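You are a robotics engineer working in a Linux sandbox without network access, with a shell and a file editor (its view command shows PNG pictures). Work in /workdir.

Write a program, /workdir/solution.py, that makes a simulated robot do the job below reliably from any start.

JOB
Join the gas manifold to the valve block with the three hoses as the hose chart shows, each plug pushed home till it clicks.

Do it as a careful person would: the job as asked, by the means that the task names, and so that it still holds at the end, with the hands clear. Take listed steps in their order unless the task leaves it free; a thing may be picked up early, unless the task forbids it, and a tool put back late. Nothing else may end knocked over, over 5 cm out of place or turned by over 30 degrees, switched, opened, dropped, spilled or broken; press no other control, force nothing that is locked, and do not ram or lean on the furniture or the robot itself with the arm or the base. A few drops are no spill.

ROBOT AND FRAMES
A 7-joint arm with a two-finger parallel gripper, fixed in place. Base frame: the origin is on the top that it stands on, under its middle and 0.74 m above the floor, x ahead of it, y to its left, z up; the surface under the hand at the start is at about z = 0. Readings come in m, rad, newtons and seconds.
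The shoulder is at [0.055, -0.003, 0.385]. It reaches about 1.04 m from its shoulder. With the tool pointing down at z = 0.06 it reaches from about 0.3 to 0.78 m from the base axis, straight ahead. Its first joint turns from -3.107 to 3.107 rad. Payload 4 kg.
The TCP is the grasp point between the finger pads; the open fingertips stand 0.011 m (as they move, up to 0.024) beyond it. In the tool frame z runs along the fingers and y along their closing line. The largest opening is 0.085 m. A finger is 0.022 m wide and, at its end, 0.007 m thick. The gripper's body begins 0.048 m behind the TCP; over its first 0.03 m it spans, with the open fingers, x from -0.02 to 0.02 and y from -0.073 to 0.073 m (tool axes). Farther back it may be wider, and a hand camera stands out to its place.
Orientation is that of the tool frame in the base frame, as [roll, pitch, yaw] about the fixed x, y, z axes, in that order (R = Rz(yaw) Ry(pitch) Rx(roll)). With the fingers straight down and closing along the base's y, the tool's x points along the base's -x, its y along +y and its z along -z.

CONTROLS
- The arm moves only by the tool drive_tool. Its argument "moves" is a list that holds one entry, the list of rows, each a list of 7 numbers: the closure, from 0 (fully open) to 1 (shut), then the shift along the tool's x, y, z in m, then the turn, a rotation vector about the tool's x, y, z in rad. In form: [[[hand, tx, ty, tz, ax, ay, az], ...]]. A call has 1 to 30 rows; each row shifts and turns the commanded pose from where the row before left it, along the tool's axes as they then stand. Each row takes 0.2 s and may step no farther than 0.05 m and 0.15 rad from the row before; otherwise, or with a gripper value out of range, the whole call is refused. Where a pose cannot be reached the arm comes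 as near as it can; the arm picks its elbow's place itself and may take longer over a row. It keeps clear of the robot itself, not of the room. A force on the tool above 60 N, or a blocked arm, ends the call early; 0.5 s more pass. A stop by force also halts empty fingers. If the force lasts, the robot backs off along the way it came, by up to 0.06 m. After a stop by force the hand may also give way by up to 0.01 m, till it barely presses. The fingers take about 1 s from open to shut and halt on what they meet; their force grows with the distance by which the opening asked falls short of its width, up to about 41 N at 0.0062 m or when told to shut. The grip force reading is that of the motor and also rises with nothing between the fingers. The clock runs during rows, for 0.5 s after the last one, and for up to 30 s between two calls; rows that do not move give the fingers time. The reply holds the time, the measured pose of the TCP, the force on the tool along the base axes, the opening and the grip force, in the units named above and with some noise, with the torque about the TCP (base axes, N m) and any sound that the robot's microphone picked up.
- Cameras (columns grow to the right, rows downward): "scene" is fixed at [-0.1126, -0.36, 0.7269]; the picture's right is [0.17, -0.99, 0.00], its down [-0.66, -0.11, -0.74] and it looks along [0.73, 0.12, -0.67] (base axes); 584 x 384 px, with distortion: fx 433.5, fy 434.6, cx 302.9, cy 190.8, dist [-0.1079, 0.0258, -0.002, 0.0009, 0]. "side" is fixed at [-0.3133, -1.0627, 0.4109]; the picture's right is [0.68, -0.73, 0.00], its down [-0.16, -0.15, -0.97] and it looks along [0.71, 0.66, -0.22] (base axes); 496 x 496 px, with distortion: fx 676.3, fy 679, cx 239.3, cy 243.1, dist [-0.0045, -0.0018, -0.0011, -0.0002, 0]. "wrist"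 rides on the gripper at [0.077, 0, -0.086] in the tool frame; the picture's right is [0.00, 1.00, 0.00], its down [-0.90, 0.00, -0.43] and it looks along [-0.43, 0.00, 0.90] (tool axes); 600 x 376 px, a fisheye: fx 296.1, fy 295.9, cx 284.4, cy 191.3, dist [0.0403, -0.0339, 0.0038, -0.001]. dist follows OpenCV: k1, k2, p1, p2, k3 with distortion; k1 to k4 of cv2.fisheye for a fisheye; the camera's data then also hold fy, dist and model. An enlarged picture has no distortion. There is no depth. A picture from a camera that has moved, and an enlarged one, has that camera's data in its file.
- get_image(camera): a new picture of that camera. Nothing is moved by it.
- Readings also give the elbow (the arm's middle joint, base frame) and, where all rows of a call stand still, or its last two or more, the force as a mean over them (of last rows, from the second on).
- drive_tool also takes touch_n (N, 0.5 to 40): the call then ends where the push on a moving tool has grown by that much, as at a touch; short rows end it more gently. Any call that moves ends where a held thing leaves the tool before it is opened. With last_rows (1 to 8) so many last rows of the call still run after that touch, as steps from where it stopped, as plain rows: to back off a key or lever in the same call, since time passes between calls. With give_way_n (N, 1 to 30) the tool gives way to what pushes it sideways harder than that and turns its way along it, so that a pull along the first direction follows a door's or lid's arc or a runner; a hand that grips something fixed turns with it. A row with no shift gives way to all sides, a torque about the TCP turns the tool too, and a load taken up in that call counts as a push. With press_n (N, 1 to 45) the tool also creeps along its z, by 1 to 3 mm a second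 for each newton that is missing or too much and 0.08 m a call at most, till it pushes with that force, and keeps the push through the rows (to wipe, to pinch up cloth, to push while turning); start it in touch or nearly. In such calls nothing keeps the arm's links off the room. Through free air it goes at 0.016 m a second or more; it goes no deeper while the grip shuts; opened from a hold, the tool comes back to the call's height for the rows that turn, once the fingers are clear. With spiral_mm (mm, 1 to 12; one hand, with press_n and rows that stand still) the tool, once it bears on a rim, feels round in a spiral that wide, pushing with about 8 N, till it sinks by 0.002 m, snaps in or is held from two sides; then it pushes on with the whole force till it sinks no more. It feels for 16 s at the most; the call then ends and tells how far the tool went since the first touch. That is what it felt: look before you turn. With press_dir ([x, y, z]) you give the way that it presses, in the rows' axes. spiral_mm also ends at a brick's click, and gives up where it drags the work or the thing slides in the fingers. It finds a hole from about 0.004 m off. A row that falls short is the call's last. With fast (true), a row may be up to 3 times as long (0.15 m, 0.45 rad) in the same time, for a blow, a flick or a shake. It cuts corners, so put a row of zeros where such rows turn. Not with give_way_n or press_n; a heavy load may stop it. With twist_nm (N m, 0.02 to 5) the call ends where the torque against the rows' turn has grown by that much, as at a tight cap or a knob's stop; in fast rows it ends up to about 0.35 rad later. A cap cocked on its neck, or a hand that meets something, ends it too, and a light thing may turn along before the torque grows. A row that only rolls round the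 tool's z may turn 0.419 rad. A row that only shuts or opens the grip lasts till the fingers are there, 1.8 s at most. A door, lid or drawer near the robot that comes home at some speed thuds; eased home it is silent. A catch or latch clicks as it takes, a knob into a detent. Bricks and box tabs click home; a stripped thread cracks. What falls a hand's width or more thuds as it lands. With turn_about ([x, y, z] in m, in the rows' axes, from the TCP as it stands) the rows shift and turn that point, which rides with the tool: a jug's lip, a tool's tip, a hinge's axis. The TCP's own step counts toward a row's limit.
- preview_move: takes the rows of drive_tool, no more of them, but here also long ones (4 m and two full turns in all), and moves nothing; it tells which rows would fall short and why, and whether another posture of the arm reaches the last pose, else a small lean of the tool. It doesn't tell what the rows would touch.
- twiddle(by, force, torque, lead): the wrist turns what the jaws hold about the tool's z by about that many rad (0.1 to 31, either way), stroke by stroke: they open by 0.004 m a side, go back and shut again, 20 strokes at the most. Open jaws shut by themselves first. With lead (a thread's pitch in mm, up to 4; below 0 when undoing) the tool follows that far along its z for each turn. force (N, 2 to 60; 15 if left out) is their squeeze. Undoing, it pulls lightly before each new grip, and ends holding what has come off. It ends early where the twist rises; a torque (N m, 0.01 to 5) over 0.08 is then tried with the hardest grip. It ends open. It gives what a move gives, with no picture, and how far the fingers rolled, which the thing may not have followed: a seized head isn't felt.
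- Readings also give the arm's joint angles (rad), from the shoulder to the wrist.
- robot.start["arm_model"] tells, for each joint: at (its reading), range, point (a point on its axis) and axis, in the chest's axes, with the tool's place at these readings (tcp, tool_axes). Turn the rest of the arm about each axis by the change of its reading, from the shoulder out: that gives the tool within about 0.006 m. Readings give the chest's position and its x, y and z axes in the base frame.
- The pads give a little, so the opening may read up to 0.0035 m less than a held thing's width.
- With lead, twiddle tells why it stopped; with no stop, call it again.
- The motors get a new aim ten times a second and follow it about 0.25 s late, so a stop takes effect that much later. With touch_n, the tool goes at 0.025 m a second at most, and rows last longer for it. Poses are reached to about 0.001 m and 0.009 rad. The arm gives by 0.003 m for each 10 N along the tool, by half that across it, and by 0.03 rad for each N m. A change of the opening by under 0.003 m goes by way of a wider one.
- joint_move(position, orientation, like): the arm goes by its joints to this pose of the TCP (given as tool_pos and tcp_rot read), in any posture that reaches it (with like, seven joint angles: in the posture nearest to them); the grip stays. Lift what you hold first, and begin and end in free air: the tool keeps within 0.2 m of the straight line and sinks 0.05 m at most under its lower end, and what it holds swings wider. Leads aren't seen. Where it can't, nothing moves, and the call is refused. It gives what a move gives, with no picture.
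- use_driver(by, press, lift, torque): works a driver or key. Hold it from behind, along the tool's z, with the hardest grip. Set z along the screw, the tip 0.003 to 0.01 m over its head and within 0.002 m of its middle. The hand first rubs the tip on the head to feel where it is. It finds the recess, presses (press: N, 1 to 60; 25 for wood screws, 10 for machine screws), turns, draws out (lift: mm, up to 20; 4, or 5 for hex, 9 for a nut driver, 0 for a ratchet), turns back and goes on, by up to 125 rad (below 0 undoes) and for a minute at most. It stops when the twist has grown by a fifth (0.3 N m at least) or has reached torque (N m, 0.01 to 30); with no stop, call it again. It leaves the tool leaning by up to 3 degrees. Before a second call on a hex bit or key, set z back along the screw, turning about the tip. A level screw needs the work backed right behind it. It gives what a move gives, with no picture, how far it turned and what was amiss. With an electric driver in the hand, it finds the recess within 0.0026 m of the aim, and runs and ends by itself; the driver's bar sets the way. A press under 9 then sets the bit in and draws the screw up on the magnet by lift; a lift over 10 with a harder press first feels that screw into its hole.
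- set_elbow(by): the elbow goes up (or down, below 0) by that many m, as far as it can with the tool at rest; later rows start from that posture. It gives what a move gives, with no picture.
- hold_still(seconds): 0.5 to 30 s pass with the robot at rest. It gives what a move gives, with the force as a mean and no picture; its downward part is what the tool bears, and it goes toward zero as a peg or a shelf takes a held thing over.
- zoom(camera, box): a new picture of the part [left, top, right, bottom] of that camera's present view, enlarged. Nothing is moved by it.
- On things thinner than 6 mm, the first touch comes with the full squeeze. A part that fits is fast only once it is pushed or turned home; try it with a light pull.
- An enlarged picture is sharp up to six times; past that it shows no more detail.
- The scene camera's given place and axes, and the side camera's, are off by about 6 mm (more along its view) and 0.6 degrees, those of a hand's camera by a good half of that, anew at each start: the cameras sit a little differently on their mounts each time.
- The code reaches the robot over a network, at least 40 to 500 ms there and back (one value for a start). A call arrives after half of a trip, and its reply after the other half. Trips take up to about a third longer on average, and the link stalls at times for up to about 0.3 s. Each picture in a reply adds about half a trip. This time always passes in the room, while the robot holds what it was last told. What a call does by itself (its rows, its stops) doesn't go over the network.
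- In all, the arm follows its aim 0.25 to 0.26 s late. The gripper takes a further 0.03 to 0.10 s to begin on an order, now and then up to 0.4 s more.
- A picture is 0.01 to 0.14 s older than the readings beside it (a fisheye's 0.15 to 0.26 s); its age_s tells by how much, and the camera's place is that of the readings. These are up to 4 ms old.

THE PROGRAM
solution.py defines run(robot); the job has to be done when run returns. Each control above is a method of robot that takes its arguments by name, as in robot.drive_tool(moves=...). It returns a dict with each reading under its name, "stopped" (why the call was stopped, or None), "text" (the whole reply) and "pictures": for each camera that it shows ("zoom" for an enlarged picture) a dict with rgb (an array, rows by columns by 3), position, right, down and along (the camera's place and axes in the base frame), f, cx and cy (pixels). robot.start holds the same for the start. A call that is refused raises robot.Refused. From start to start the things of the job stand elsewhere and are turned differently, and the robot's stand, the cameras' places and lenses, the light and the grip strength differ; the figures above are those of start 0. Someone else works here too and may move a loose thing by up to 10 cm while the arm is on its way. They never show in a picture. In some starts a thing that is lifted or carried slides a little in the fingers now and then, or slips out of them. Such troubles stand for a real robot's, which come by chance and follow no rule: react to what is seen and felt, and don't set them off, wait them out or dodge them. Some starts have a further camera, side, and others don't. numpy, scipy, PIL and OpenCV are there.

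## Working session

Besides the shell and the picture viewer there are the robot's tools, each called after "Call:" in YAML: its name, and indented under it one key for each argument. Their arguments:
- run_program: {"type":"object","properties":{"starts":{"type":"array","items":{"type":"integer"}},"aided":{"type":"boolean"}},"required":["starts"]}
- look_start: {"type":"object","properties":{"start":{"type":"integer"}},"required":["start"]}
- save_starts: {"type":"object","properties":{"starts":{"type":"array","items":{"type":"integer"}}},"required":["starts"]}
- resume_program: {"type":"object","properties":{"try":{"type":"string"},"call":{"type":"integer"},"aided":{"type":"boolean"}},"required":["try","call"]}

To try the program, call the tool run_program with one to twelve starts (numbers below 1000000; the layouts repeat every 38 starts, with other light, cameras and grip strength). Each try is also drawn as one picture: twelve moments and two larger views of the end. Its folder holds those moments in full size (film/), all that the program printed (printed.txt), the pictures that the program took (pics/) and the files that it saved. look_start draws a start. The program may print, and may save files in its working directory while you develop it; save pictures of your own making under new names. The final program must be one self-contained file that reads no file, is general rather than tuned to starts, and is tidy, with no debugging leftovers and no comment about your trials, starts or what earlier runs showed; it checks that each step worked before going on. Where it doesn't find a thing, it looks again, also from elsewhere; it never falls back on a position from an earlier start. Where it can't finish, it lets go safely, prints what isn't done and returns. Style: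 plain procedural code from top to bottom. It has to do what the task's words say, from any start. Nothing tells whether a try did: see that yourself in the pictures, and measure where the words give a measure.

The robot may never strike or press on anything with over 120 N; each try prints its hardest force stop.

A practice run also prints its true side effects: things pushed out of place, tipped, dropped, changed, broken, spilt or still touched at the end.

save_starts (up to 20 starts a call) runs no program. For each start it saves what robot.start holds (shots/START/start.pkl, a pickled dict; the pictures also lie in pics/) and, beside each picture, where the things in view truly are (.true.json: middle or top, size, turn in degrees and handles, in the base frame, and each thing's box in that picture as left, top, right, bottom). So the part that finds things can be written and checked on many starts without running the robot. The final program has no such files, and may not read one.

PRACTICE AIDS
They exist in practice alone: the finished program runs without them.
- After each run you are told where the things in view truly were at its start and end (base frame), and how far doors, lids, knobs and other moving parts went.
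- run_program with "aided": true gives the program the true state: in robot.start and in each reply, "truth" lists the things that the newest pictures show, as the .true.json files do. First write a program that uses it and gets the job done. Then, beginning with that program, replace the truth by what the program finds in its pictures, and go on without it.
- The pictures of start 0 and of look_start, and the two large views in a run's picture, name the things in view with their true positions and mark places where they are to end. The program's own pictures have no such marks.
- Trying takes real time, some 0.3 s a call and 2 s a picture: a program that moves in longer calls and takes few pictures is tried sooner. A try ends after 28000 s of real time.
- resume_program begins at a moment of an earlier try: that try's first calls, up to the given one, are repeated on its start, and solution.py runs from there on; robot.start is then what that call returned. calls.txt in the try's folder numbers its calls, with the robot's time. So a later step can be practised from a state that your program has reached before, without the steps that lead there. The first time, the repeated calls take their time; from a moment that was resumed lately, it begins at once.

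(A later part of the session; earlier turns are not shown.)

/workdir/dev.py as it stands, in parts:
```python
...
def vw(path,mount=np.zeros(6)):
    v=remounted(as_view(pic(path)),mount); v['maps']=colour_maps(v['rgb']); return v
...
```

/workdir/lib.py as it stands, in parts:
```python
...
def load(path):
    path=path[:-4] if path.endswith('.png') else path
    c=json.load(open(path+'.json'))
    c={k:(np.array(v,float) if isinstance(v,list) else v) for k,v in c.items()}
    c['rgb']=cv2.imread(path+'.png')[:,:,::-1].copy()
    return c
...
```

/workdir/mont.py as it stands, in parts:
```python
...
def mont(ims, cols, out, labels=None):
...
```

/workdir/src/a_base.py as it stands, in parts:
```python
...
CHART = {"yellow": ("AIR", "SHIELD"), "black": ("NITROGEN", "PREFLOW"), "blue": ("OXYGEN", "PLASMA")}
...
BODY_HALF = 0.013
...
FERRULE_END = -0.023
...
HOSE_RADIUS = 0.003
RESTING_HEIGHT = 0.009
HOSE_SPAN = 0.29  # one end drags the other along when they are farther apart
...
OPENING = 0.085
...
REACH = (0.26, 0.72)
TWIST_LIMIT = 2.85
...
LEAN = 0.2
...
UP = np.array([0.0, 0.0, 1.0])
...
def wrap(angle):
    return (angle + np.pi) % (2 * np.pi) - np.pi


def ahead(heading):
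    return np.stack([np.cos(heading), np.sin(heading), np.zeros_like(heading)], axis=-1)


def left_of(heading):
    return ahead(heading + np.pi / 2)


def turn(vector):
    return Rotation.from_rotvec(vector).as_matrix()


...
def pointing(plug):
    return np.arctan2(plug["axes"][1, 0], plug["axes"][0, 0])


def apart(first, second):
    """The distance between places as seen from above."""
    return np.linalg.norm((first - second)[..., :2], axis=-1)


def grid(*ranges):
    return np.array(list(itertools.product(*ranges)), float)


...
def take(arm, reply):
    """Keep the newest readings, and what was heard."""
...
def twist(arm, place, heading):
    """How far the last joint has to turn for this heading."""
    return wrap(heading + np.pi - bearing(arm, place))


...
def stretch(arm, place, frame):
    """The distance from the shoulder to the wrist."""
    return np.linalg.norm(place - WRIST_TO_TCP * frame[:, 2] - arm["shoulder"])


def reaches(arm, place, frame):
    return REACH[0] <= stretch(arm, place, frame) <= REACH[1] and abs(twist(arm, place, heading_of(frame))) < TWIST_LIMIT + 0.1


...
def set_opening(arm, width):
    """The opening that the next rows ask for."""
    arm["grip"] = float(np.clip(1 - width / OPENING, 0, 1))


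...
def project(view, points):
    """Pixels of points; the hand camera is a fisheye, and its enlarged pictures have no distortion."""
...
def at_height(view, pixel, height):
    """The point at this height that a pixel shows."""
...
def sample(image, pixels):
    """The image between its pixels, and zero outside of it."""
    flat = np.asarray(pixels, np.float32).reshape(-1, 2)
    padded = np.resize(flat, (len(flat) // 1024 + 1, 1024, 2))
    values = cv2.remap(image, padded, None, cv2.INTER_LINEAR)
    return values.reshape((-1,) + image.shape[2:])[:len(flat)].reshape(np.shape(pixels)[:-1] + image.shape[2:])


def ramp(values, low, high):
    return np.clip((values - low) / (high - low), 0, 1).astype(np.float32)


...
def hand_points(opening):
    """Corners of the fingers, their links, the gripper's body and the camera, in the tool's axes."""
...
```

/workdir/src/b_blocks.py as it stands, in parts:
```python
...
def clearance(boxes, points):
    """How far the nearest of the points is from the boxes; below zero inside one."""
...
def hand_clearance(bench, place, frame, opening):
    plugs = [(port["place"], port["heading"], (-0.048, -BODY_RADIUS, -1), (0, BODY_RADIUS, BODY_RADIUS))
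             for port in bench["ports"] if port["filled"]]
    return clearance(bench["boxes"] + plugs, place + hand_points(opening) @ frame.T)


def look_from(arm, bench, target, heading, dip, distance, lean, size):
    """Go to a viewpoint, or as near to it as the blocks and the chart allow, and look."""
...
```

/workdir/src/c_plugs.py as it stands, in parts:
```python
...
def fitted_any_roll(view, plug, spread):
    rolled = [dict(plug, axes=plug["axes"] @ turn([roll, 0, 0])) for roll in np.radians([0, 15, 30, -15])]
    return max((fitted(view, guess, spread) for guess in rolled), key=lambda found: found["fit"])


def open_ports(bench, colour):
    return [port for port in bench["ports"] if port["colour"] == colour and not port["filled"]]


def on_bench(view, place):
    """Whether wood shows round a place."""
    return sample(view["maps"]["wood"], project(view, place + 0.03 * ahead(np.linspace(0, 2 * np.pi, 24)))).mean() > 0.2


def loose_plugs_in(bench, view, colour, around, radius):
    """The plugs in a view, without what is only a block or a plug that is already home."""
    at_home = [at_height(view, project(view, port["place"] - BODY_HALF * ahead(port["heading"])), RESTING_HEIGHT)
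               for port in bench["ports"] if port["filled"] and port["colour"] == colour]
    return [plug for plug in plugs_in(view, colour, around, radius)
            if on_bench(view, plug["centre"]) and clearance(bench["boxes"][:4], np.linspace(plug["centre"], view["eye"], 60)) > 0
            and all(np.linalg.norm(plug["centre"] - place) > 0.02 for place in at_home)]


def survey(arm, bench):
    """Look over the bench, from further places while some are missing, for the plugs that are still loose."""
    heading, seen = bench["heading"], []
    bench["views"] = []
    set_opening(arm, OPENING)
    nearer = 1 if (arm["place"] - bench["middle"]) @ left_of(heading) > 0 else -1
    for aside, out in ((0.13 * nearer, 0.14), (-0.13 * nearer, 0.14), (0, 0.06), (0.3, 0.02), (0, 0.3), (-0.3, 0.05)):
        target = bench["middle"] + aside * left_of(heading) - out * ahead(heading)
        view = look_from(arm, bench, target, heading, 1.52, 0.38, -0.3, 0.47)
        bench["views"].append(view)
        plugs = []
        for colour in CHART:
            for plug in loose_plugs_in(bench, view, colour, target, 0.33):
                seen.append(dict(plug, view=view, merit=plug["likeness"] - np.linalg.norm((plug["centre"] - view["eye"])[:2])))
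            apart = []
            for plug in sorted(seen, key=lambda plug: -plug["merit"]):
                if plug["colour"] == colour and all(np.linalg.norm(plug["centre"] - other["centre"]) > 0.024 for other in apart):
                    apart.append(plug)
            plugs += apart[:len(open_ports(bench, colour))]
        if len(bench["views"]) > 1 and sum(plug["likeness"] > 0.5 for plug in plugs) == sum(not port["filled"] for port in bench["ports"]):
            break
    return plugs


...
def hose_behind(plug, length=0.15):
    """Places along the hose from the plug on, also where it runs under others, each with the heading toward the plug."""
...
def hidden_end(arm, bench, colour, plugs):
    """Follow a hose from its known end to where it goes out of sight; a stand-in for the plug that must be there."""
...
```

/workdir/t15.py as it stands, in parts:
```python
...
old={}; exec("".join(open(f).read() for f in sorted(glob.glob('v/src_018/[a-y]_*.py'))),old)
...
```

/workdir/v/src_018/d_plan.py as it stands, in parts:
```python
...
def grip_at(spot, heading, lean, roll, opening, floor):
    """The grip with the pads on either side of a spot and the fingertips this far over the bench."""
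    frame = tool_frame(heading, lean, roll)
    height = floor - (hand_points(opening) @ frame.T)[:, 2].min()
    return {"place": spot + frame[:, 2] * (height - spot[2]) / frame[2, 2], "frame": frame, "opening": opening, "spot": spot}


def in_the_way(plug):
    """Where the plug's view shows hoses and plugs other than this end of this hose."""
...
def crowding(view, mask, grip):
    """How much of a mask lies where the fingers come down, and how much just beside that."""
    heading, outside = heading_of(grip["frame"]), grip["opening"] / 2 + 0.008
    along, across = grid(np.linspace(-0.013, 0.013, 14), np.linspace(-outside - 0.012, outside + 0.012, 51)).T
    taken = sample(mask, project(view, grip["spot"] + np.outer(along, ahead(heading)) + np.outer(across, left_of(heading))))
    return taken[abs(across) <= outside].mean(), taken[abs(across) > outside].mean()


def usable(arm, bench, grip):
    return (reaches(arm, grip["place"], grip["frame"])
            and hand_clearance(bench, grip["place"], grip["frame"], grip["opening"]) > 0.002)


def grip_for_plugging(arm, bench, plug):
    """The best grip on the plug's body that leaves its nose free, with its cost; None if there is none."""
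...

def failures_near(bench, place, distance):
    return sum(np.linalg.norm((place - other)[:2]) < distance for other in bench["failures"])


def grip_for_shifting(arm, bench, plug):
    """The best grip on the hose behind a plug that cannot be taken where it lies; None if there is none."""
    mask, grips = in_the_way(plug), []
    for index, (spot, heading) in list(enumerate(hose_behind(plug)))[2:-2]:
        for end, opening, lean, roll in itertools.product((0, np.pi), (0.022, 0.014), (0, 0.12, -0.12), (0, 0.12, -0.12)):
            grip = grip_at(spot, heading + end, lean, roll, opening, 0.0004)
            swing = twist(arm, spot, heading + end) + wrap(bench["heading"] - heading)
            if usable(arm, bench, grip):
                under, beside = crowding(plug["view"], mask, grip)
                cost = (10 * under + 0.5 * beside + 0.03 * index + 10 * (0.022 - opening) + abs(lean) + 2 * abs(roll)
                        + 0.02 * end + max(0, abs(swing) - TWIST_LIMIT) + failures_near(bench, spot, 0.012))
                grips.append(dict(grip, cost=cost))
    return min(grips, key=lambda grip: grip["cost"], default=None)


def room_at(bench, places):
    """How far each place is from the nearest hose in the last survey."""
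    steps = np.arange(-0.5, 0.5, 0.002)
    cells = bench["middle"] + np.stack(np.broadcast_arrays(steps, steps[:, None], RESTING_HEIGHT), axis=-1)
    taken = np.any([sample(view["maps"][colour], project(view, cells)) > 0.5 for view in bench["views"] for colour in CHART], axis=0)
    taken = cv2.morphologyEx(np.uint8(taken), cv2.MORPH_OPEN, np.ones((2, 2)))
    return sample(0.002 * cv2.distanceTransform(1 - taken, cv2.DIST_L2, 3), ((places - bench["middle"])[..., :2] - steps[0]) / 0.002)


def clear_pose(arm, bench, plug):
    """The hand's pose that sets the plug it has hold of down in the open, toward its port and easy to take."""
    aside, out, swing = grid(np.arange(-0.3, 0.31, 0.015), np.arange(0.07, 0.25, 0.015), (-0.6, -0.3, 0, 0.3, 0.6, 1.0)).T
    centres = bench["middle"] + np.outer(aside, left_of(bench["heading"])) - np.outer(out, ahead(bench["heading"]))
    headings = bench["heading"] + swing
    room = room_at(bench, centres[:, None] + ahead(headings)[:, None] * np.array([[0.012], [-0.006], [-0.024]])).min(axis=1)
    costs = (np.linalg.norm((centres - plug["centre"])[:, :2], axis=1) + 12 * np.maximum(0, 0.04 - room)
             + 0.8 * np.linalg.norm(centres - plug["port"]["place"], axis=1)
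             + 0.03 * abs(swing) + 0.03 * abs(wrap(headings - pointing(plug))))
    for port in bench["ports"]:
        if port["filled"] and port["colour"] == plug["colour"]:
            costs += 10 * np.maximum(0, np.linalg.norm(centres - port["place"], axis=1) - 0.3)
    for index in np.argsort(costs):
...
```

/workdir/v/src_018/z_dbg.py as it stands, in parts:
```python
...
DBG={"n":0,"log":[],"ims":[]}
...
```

View /workdir/v/m.png

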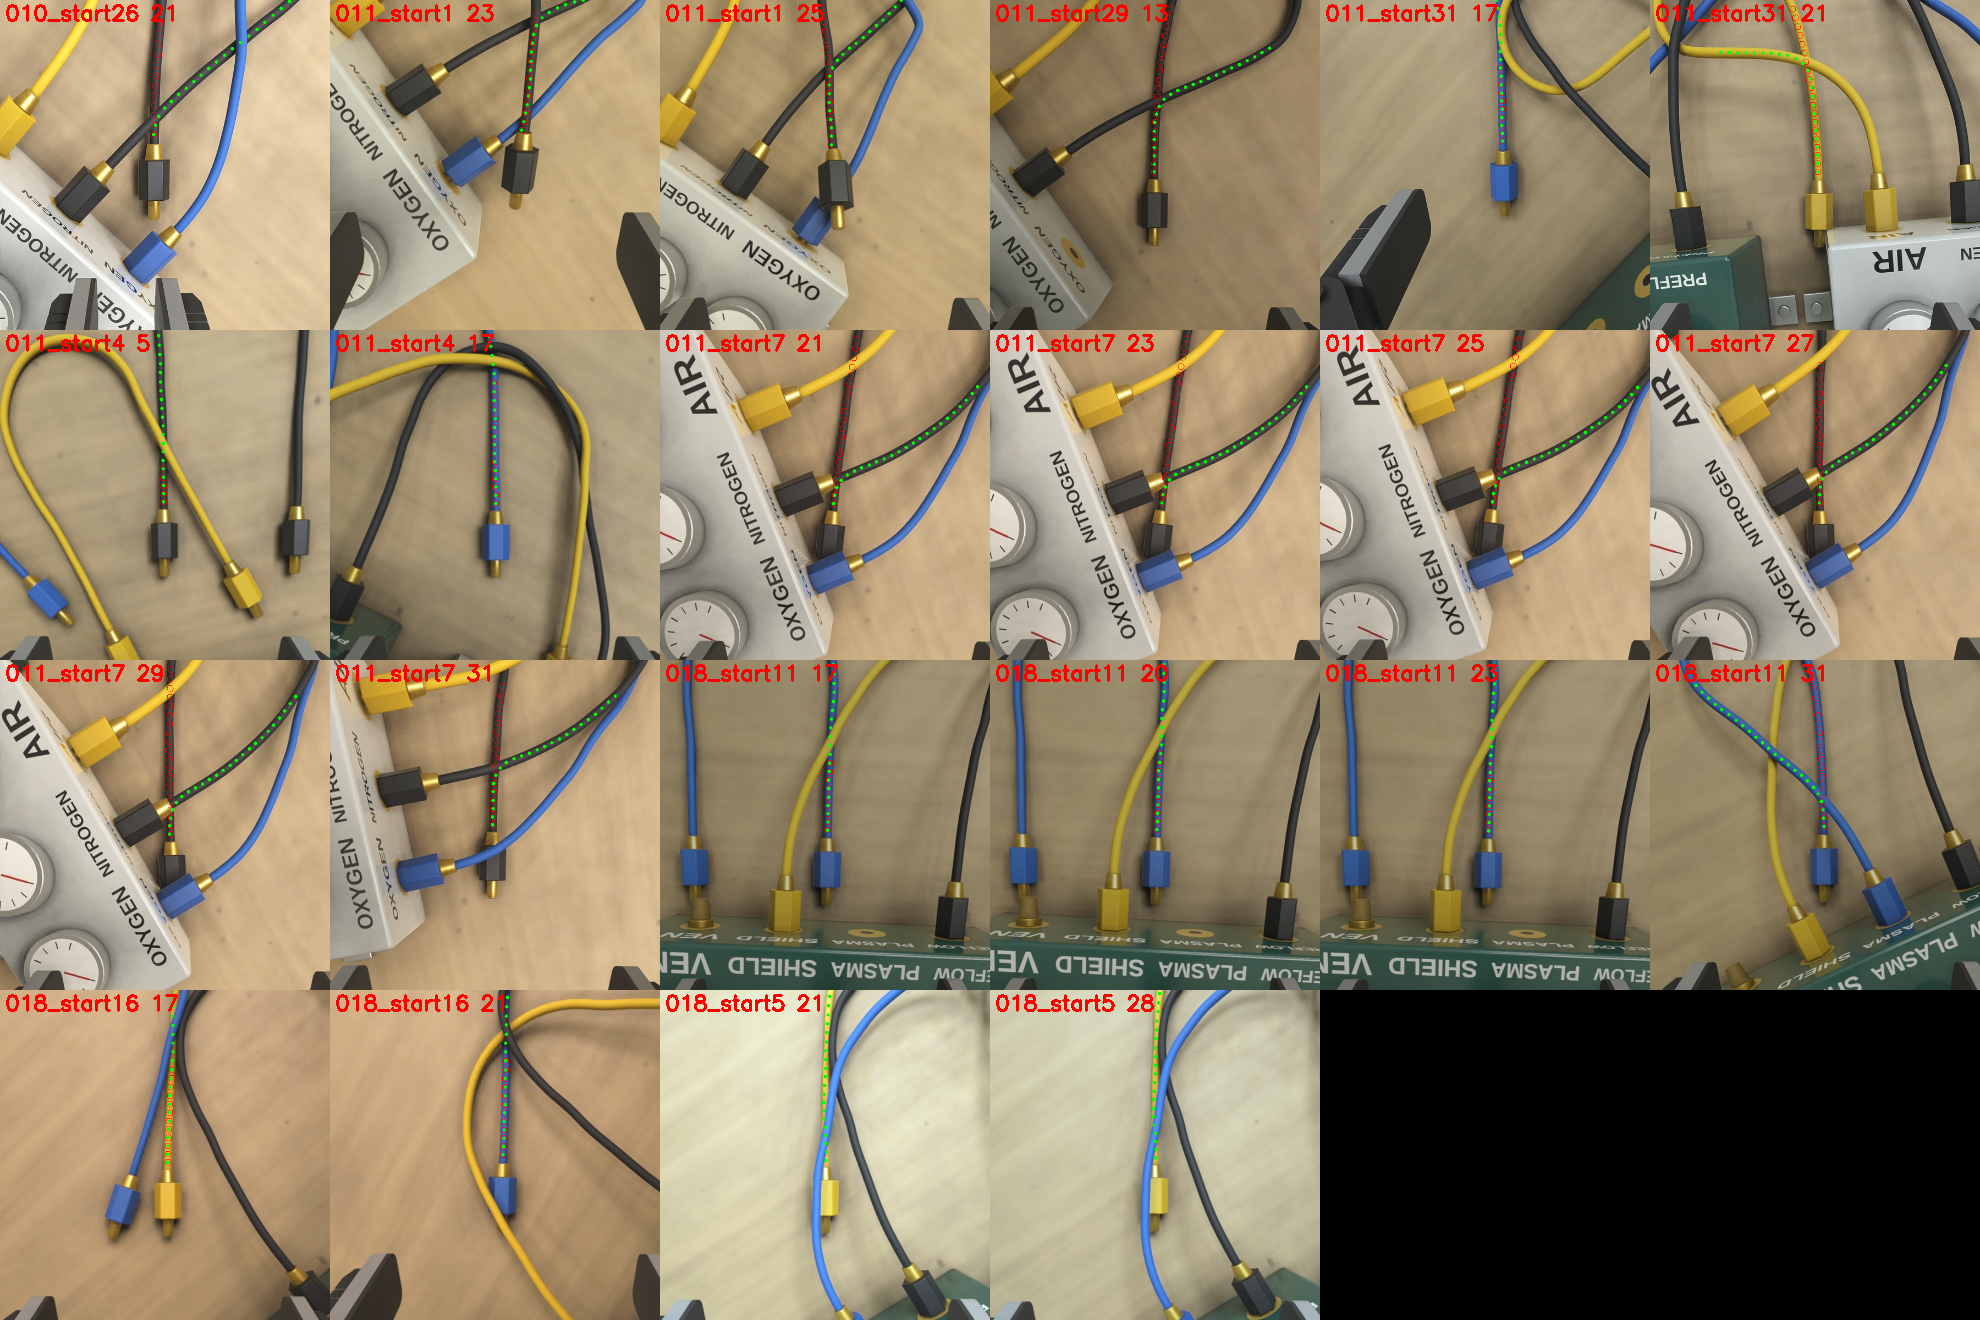

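```bash
cd /workdir && cat > ed.py <<'E'
def sub(path, old, new):
    s=open(path).read(); assert s.count(old)==1,(path,old[:60],s.count(old)); open(path,'w').write(s.replace(old,new))
def between(path, start, end, new):
    s=open(path).read(); i=s.index(start); j=s.index(end,i) if end else len(s); open(path,'w').write(s[:i]+new+s[j:])
E
python3 - <<'E'
from ed import *
between('src/c_plugs.py','def hose_behind(','def hidden_end(','''def hose_behind(plug, length=0.15):
    """Places along the hose from the plug on, also where it runs under others, each with the heading toward the plug."""
    view = plug["view"]
    scale = view["focal"][0] / view["eye"][2]
    slender = cv2.morphologyEx(view["maps"][plug["colour"]], cv2.MORPH_TOPHAT, np.ones((int(0.013 * scale),) * 2))
    hoses = np.max([view["maps"][colour] for colour in CHART], axis=0)
    doubt = ramp(cv2.GaussianBlur(np.maximum(slender, 0.45 * hoses), (0, 0), 0.0015 * scale), 0.85, 0)
    start = plug["centre"] + FERRULE_END * ahead(pointing(plug))
    courses, scores = np.array([[[start[0], start[1], RESTING_HEIGHT - HOSE_RADIUS, pointing(plug)]]]), np.zeros(1)
    best, best_score, bends = courses[0], 0.0, np.linspace(-0.3, 0.3, 13)
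    while 0.006 * courses.shape[1] < length and scores[0] > best_score - 2:
        headings = courses[:, -1, 3:] + bends
        places = courses[:, -1:, :3] - 0.006 * ahead(headings)
        totals = (scores[:, None] + 0.5 - sample(doubt, project(view, places)) - 5 * bends ** 2).ravel()
        ends, order = np.dstack([places, headings]).reshape(-1, 4), np.argsort(-totals)
        distinct = np.unique(np.round(ends[order] / [0.001, 0.001, 1, 0.05]), axis=0, return_index=True)[1]
        kept = order[np.sort(distinct)[:300]]
        courses, scores = np.concatenate([courses[kept // len(bends)], ends[kept, None]], axis=1), totals[kept]
        if sample(np.ones_like(doubt), project(view, courses[0, -1:, :3])) < 1:
            break
        if scores[0] > best_score:
            best, best_score = courses[0], scores[0]
    return [(entry[:3], entry[3]) for entry in best[1:]]


''')
E
python3 t15.py
```

```text
11 0.053461551666259766
```

View /workdir/v/m.png

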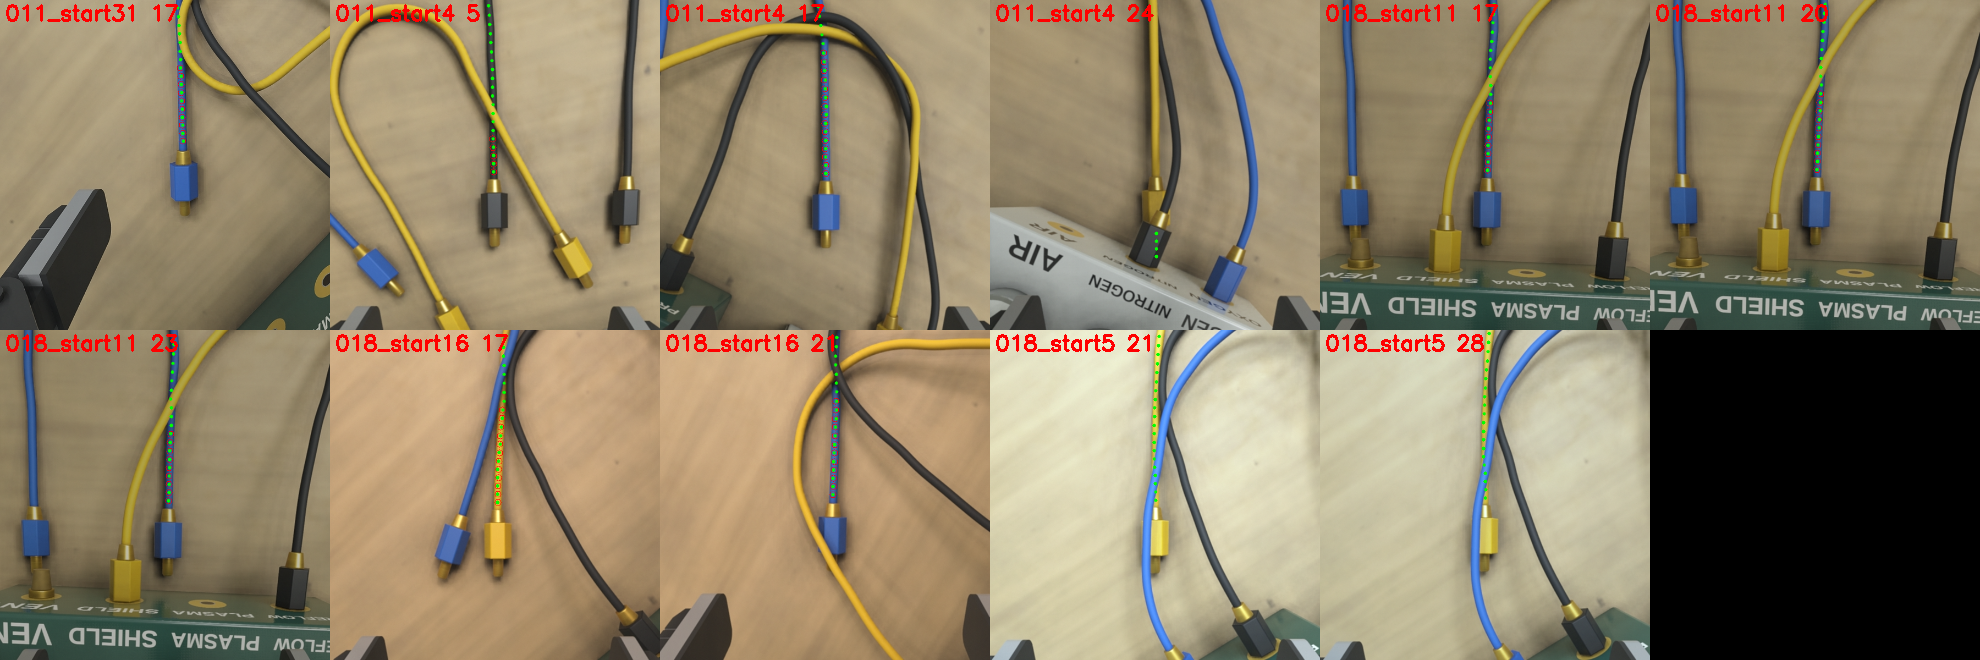

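```bash
cd /workdir && python3 - <<'E'
from ed import *
sub('src/c_plugs.py','0.45 * hoses','0.4 * hoses')

# plugs: seated(), pairing
sub('src/c_plugs.py','''def on_bench(view, place):''','''def seated(port, out=0.0):
    """The plug that belongs in a port, as it is when it stands this far out of it."""
    return {"colour": port["colour"], "centre": port["place"] - (BODY_HALF + out) * ahead(port["heading"]),
            "axes": turn(port["heading"] * UP)}


def pair_up(bench, plugs):
    """Give each plug its port, and its partner at the hose's other end. Of two, the left one goes to the manifold."""
    for plug in plugs:
        partners = [other for other in plugs if other["colour"] == plug["colour"] and other is not plug]
        divide = partners[0]["centre"] if partners else bench["middle"]
        plug["port"] = open_ports(bench, plug["colour"])[0 if (plug["centre"] - divide) @ left_of(bench["heading"]) > 0 else -1]
        partners += [seated(port) for port in bench["ports"] if port["colour"] == plug["colour"] and port is not plug["port"]]
        plug["partner"] = partners[0]


def on_bench(view, place):''')
sub('src/c_plugs.py','''project(view, port["place"] - BODY_HALF * ahead(port["heading"])), RESTING_HEIGHT)''','''project(view, seated(port)["centre"]), RESTING_HEIGHT)''')
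between('src/c_plugs.py','''            apart = []''','''def hose_behind(''','''            distinct = []
            for plug in sorted(seen, key=lambda plug: -plug["merit"]):
                if plug["colour"] == colour and all(apart(plug["centre"], other["centre"]) > 0.024 for other in distinct):
                    distinct.append(plug)
            plugs += distinct[:len(open_ports(bench, colour))]
        if len(bench["views"]) > 1 and sum(plug["likeness"] > 0.5 for plug in plugs) == sum(not port["filled"] for port in bench["ports"]):
            break
    pair_up(bench, plugs)
    bench["plugs"] = plugs


def look_down(arm, bench, plug, behind=0.02, size=0.22):
    set_opening(arm, OPENING)
    target = plug["centre"] - behind * ahead(pointing(plug))
    return look_from(arm, bench, target, pointing(plug), np.pi / 2 + 0.08, 0.14 + size / 2, -0.3, size)


def look_closely(arm, bench, plug):
    """The plug as seen from straight above, with that view; None if it isn't there."""
    view = look_down(arm, bench, plug)
    for guess in loose_plugs_in(bench, view, plug["colour"], plug["centre"], 0.025)[:1]:
        found, flipped = (fitted_any_roll(view, dict(guess, axes=guess["axes"] @ turn(end * UP)), (0.002, 0.0015, 0.0005, 0.08, 0.04, 0.06))
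                          for end in (0, np.pi))
        dbg("close l%.2f %.2f/%.2f" % (guess["likeness"], found["fit"], flipped["fit"]), view, found)  #DBG
        if flipped["fit"] > found["fit"] + 0.15 * guess["likeness"]:
            found = flipped
        if found["fit"] > 0.4:
            return {**plug, **found, "view": view}
        if guess["likeness"] > 0.4:
            return {**plug, **guess, "view": view, "fit": found["fit"]}
    return None


''')
between('src/c_plugs.py','def hidden_end(',None,'''def hidden_end(arm, bench, colour):
    """Follow a hose from a known end to where it goes out of sight; a stand-in for the plug that must be there."""
    loose = [plug for plug in bench["plugs"] if plug["colour"] == colour]
    known = [seated(port) for port in bench["ports"] if port["colour"] == colour and port["filled"]] + loose
    if not known:
        return None
    set_opening(arm, OPENING)
    target = (bench["middle"] + known[0]["centre"] * [1, 1, 0]) / 2 - 0.13 * ahead(bench["heading"])
    view = look_from(arm, bench, target, bench["heading"], np.pi / 2, 0.46, -0.4, 0.7)
    ferrule = at_height(view, project(view, known[0]["centre"] + FERRULE_END * known[0]["axes"][:, 0]), RESTING_HEIGHT)
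    course = hose_behind(dict(known[0], centre=ferrule - FERRULE_END * known[0]["axes"][:, 0], view=view), 0.45)
    course = list(itertools.takewhile(lambda entry: on_bench(view, entry[0]) and clearance(bench["boxes"], entry[0][None]) > 0.01,
                                      course[10:]))
    dbg("course %d" % len(course), view, course=course)  #DBG
    if len(course) < 12:
        return None
    place, heading = course[-3]
    stand_in = {"colour": colour, "centre": place + FERRULE_END * ahead(heading), "axes": turn((heading + np.pi) * UP)}
    pair_up(bench, [stand_in] + [plug for plug in loose if plug is known[0]])
    return stand_in


''')

between('src/d_plan.py','def failures_near(',None,'''def failures_near(bench, place, distance):
    return sum(apart(place, other) < distance for other in bench["failures"])


def grip_for_shifting(arm, bench, plug):
    """The best grip on the hose behind a plug that cannot be taken where it lies; None if there is none."""
    mask, grips = in_the_way(plug), []
    for index, (spot, heading) in list(enumerate(hose_behind(plug)))[2:-2]:
        for end, opening, lean, roll in itertools.product((0, np.pi), (0.022, 0.014), (0, 0.12, -0.12), (0, 0.12, -0.12)):
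            grip = grip_at(spot, heading + end, lean, roll, opening, 0.0004)
            swing = twist(arm, spot, heading + end) + wrap(bench["heading"] - heading)
            if usable(arm, bench, grip):
                under, beside = crowding(plug["view"], mask, grip)
                cost = (30 * under + 0.5 * beside + 0.03 * index + 10 * (0.022 - opening) + abs(lean) + 2 * abs(roll)
                        + 0.02 * end + max(0, abs(swing) - TWIST_LIMIT) + failures_near(bench, spot, 0.012))
                grips.append(dict(grip, cost=cost, heading=heading, overhang=0.006 * (index + 1) - FERRULE_END))
    return min(grips, key=lambda grip: grip["cost"], default=None)


def hose_between(first, second):
    """Places along a hose whose plugs lie like these two."""
    bulge, share = 0.35 - 0.4 * apart(first["centre"], second["centre"]), np.linspace(0, 1, 60)[:, None]
    course = [first["centre"], first["centre"] - bulge * first["axes"][:, 0], second["centre"] - bulge * second["axes"][:, 0], second["centre"]]
    while len(course) > 1:
        course = [this + share * (following - this) for this, following in zip(course, course[1:])]
    return course[0]


def lying_at(centre, partner):
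    """A plug that lies here the way its hose turns it, which is pointing away from the hose's bend."""
    across = partner["axes"][:, 1]
    way = centre - (partner["centre"] - 0.25 * partner["axes"][:, 0] + 0.35 * ((centre - partner["centre"]) @ across) * across)
    return {"centre": centre, "axes": turn(np.arctan2(way[1], way[0]) * UP)}


def partner_after(plug):
    """How the plug's partner will lie once the plug is home."""
    home, partner = seated(plug["port"]), plug["partner"]
    if "port" not in partner:
        return partner
    dragged = max(0, 1 - HOSE_SPAN / apart(home["centre"], partner["centre"]))
    return lying_at(partner["centre"] + dragged * (home["centre"] - partner["centre"]) * [1, 1, 0], home)


def hose_after(plug):
    return hose_between(seated(plug["port"]), partner_after(plug))


def others_than(bench, plug):
    return [other for other in bench["plugs"] if other["colour"] != plug["colour"]]


def covers(course, plug):
    """How surely a hose along this course would be in the way of a grip on the plug, from 0 to 1."""
    return ramp(apart(course, plug["centre"]).min(), 0.05, 0.03)


def drawback(arm, bench, plug):
    """What speaks against taking this plug next: a poor grip, a long drag, a loop, or a hose laid where plugs lie or will lie."""
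    grip, course, port, partner = grip_for_plugging(arm, bench, plug), hose_after(plug), plug["port"], plug["partner"]
    cost = (grip["cost"] if grip else 4.0) + failures_near(bench, plug["centre"], 0.012)
    if "port" in partner:
        toward = np.sign((partner["centre"] - plug["centre"]) @ left_of(bench["heading"])) * left_of(bench["heading"])
        cost += 0.3 + 2 * apart(port["place"], plug["centre"]) + 3.5 * ramp((port["place"] - partner["centre"]) @ toward, -0.04, 0)
        cost += 1.2 * covers(course[:20], partner)
    for other in others_than(bench, plug):
        landing = partner_after(other)
        cost += covers(course, other) + 2.5 * covers(course, landing) * (apart(landing["centre"], other["partner"]["centre"]) > 0.03)
    return cost


def room_at(bench, colours, places):
    """How far each place is from the nearest hose of these colours in the last survey."""
    steps = np.arange(-0.5, 0.5, 0.002)
    cells = bench["middle"] + np.stack(np.broadcast_arrays(steps, steps[:, None], RESTING_HEIGHT), axis=-1)
    taken = np.any([sample(view["maps"][colour], project(view, cells)) > 0.5 for view in bench["views"] for colour in colours], axis=0)
    taken = cv2.morphologyEx(np.uint8(taken), cv2.MORPH_OPEN, np.ones((2, 2)))
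    return sample(0.002 * cv2.distanceTransform(1 - taken, cv2.DIST_L2, 3), ((places - bench["middle"])[..., :2] - steps[0]) / 0.002)


def clear_places(bench, plug):
    """Ways to lay the plug down, the best first: near its port, and clear of the hoses as they lie and as they will lie."""
    colours, others, partner = [colour for colour in CHART if colour != plug["colour"]], others_than(bench, plug), plug["partner"]
    courses = [hose_between(*[seated(port) for port in bench["ports"] if port["colour"] == colour]) for colour in colours]
    courses = np.vstack(courses + [hose_after(other) for other in others])
    ways = [lying_at(bench["middle"] + aside * left_of(bench["heading"]) - out * ahead(bench["heading"]), partner)
            for aside, out in grid(np.arange(-0.3, 0.31, 0.01), np.arange(0.07, 0.25, 0.01))]
    spots = np.array([way["centre"] + np.outer((0.02, 0, -0.02), way["axes"][:, 0]) for way in ways])
    for way, spot, room in zip(ways, spots, room_at(bench, colours, spots).min(axis=1)):
        own, span = hose_between(partner, way), apart(way["centre"], partner["centre"])
        room_later = apart(np.r_[courses, own[:15]][:, None], spot).min()
        way["cost"] = (12 * max(0, 0.04 - room) + 12 * max(0, 0.05 - room_later) + 0.3 * sum(covers(own, other) for other in others)
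                       + 10 * max(0, span - HOSE_SPAN - 0.02) + 0.1 * abs(wrap(pointing(way) - bench["heading"]))
                       + 0.5 * apart(way["centre"], plug["centre"]) + 0.8 * apart(way["centre"], plug["port"]["place"]))
    return sorted(ways, key=lambda way: way["cost"])


def clear_pose(arm, bench, plug):
    """The hand's pose that sets the plug it has hold of down in the open, where it is easy to take."""
    for way in clear_places(bench, plug):
        rotation = turn((pointing(way) - pointing(plug)) * UP)
        frame, place = rotation @ arm["frame"], way["centre"] + rotation @ (arm["place"] - plug["centre"])
        place[2] = 0.001 - (hand_points(0.02) @ frame.T)[:, 2].min()
        later = grip_at(way["centre"], pointing(way), LEAN, 0, 0.036, 0.0013)
        if (reaches(arm, place, frame) and hand_clearance(bench, place, frame, 0.036) > 0.005
                and REACH[0] + 0.02 < stretch(arm, later["place"], later["frame"]) < REACH[1] - 0.02):
            dbg("clear cost %.2f" % way["cost"], None, dict(plug, **way))  #DBG
            return place, frame
    return arm["place"], arm["frame"]


''')
E
cat > t16.py <<'E'
from dev import *
def dbg(*a,**k): pass
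def surveys(d):
    log,bench,a=pickle.load(open(d+'/data.pkl','rb'))
    fs=sorted(glob.glob(d+'/pics/*zoom.png')); eyes={f:json.load(open(f[:-4]+'.json')) for f in fs}
    k=0; start=0
    for e in log:
        if e[1]=='survey':
            views=[]
            for v in e[2]:
                for i in range(start,len(fs)):
                    f=fs[i]
                    if np.linalg.norm(np.array(eyes[f]['position'])+v['axes']@a['mount'][:3]-v['eye'])<0.0004 and abs(eyes[f]['f']-v['focal'][0])<1: start=i+1; views.append(vw(f,a['mount'])); break
            b=dict(bench,ports=[dict(p,filled=h) for p,h in zip(bench['ports'],e[3])],views=views,failures=[],cleared=[])
            seen=[];plugs=[]
            for view in views:
                for colour in CHART:
                    for plug in loose_plugs_in(b,view,colour,at_height(view,[300,300],0),0.33):
                        seen.append(dict(plug, view=view, merit=plug["likeness"] - np.linalg.norm((plug["centre"] - view["eye"])[:2])))
            for colour in CHART:
                dd=[]
                for plug in sorted(seen,key=lambda p:-p['merit']):
                    if plug['colour']==colour and all(apart(plug['centre'],o['centre'])>0.024 for o in dd): dd.append(plug)
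                plugs+=dd[:len(open_ports(b,colour))]
            pair_up(b,plugs); b['plugs']=plugs; k+=1
            yield k,b,a
def uv(b,p):
    d=p-b["middle"]; return np.stack([-d@left_of(b["heading"]), -d@ahead(b["heading"])],-1)
def px(b,p): return np.int32((uv(b,p)+[.4,.1])*1000)
def draw(im,b,course,col): cv2.polylines(im,[px(b,course)],False,col,1,cv2.LINE_AA)
if __name__=='__main__':
    ims=[]
    for d in sys.argv[1:]:
        d='runs/'+d; prev=None
        for k,b,a in surveys(d):
            im=cv2.imread(d+'/s%02d.jpg'%k)
            if prev is not None:
                for p in prev['plugs']:
                    now=[q for q in b['ports'] if q['name']==p['port']['name']][0]
                    if now['filled']: draw(im,b,hose_after(p),(0,255,0)); ims.append(cv2.resize(im[60:420,100:700],None,fx=.65,fy=.65))
            prev=b
    mont(ims,5,'v/m.png')
E
time python3 t16.py 018_start5 018_start6 018_start7 018_start14 018_start16
```

```text
real	0m10.011s
user	0m10.001s
sys	0m0.245s
```

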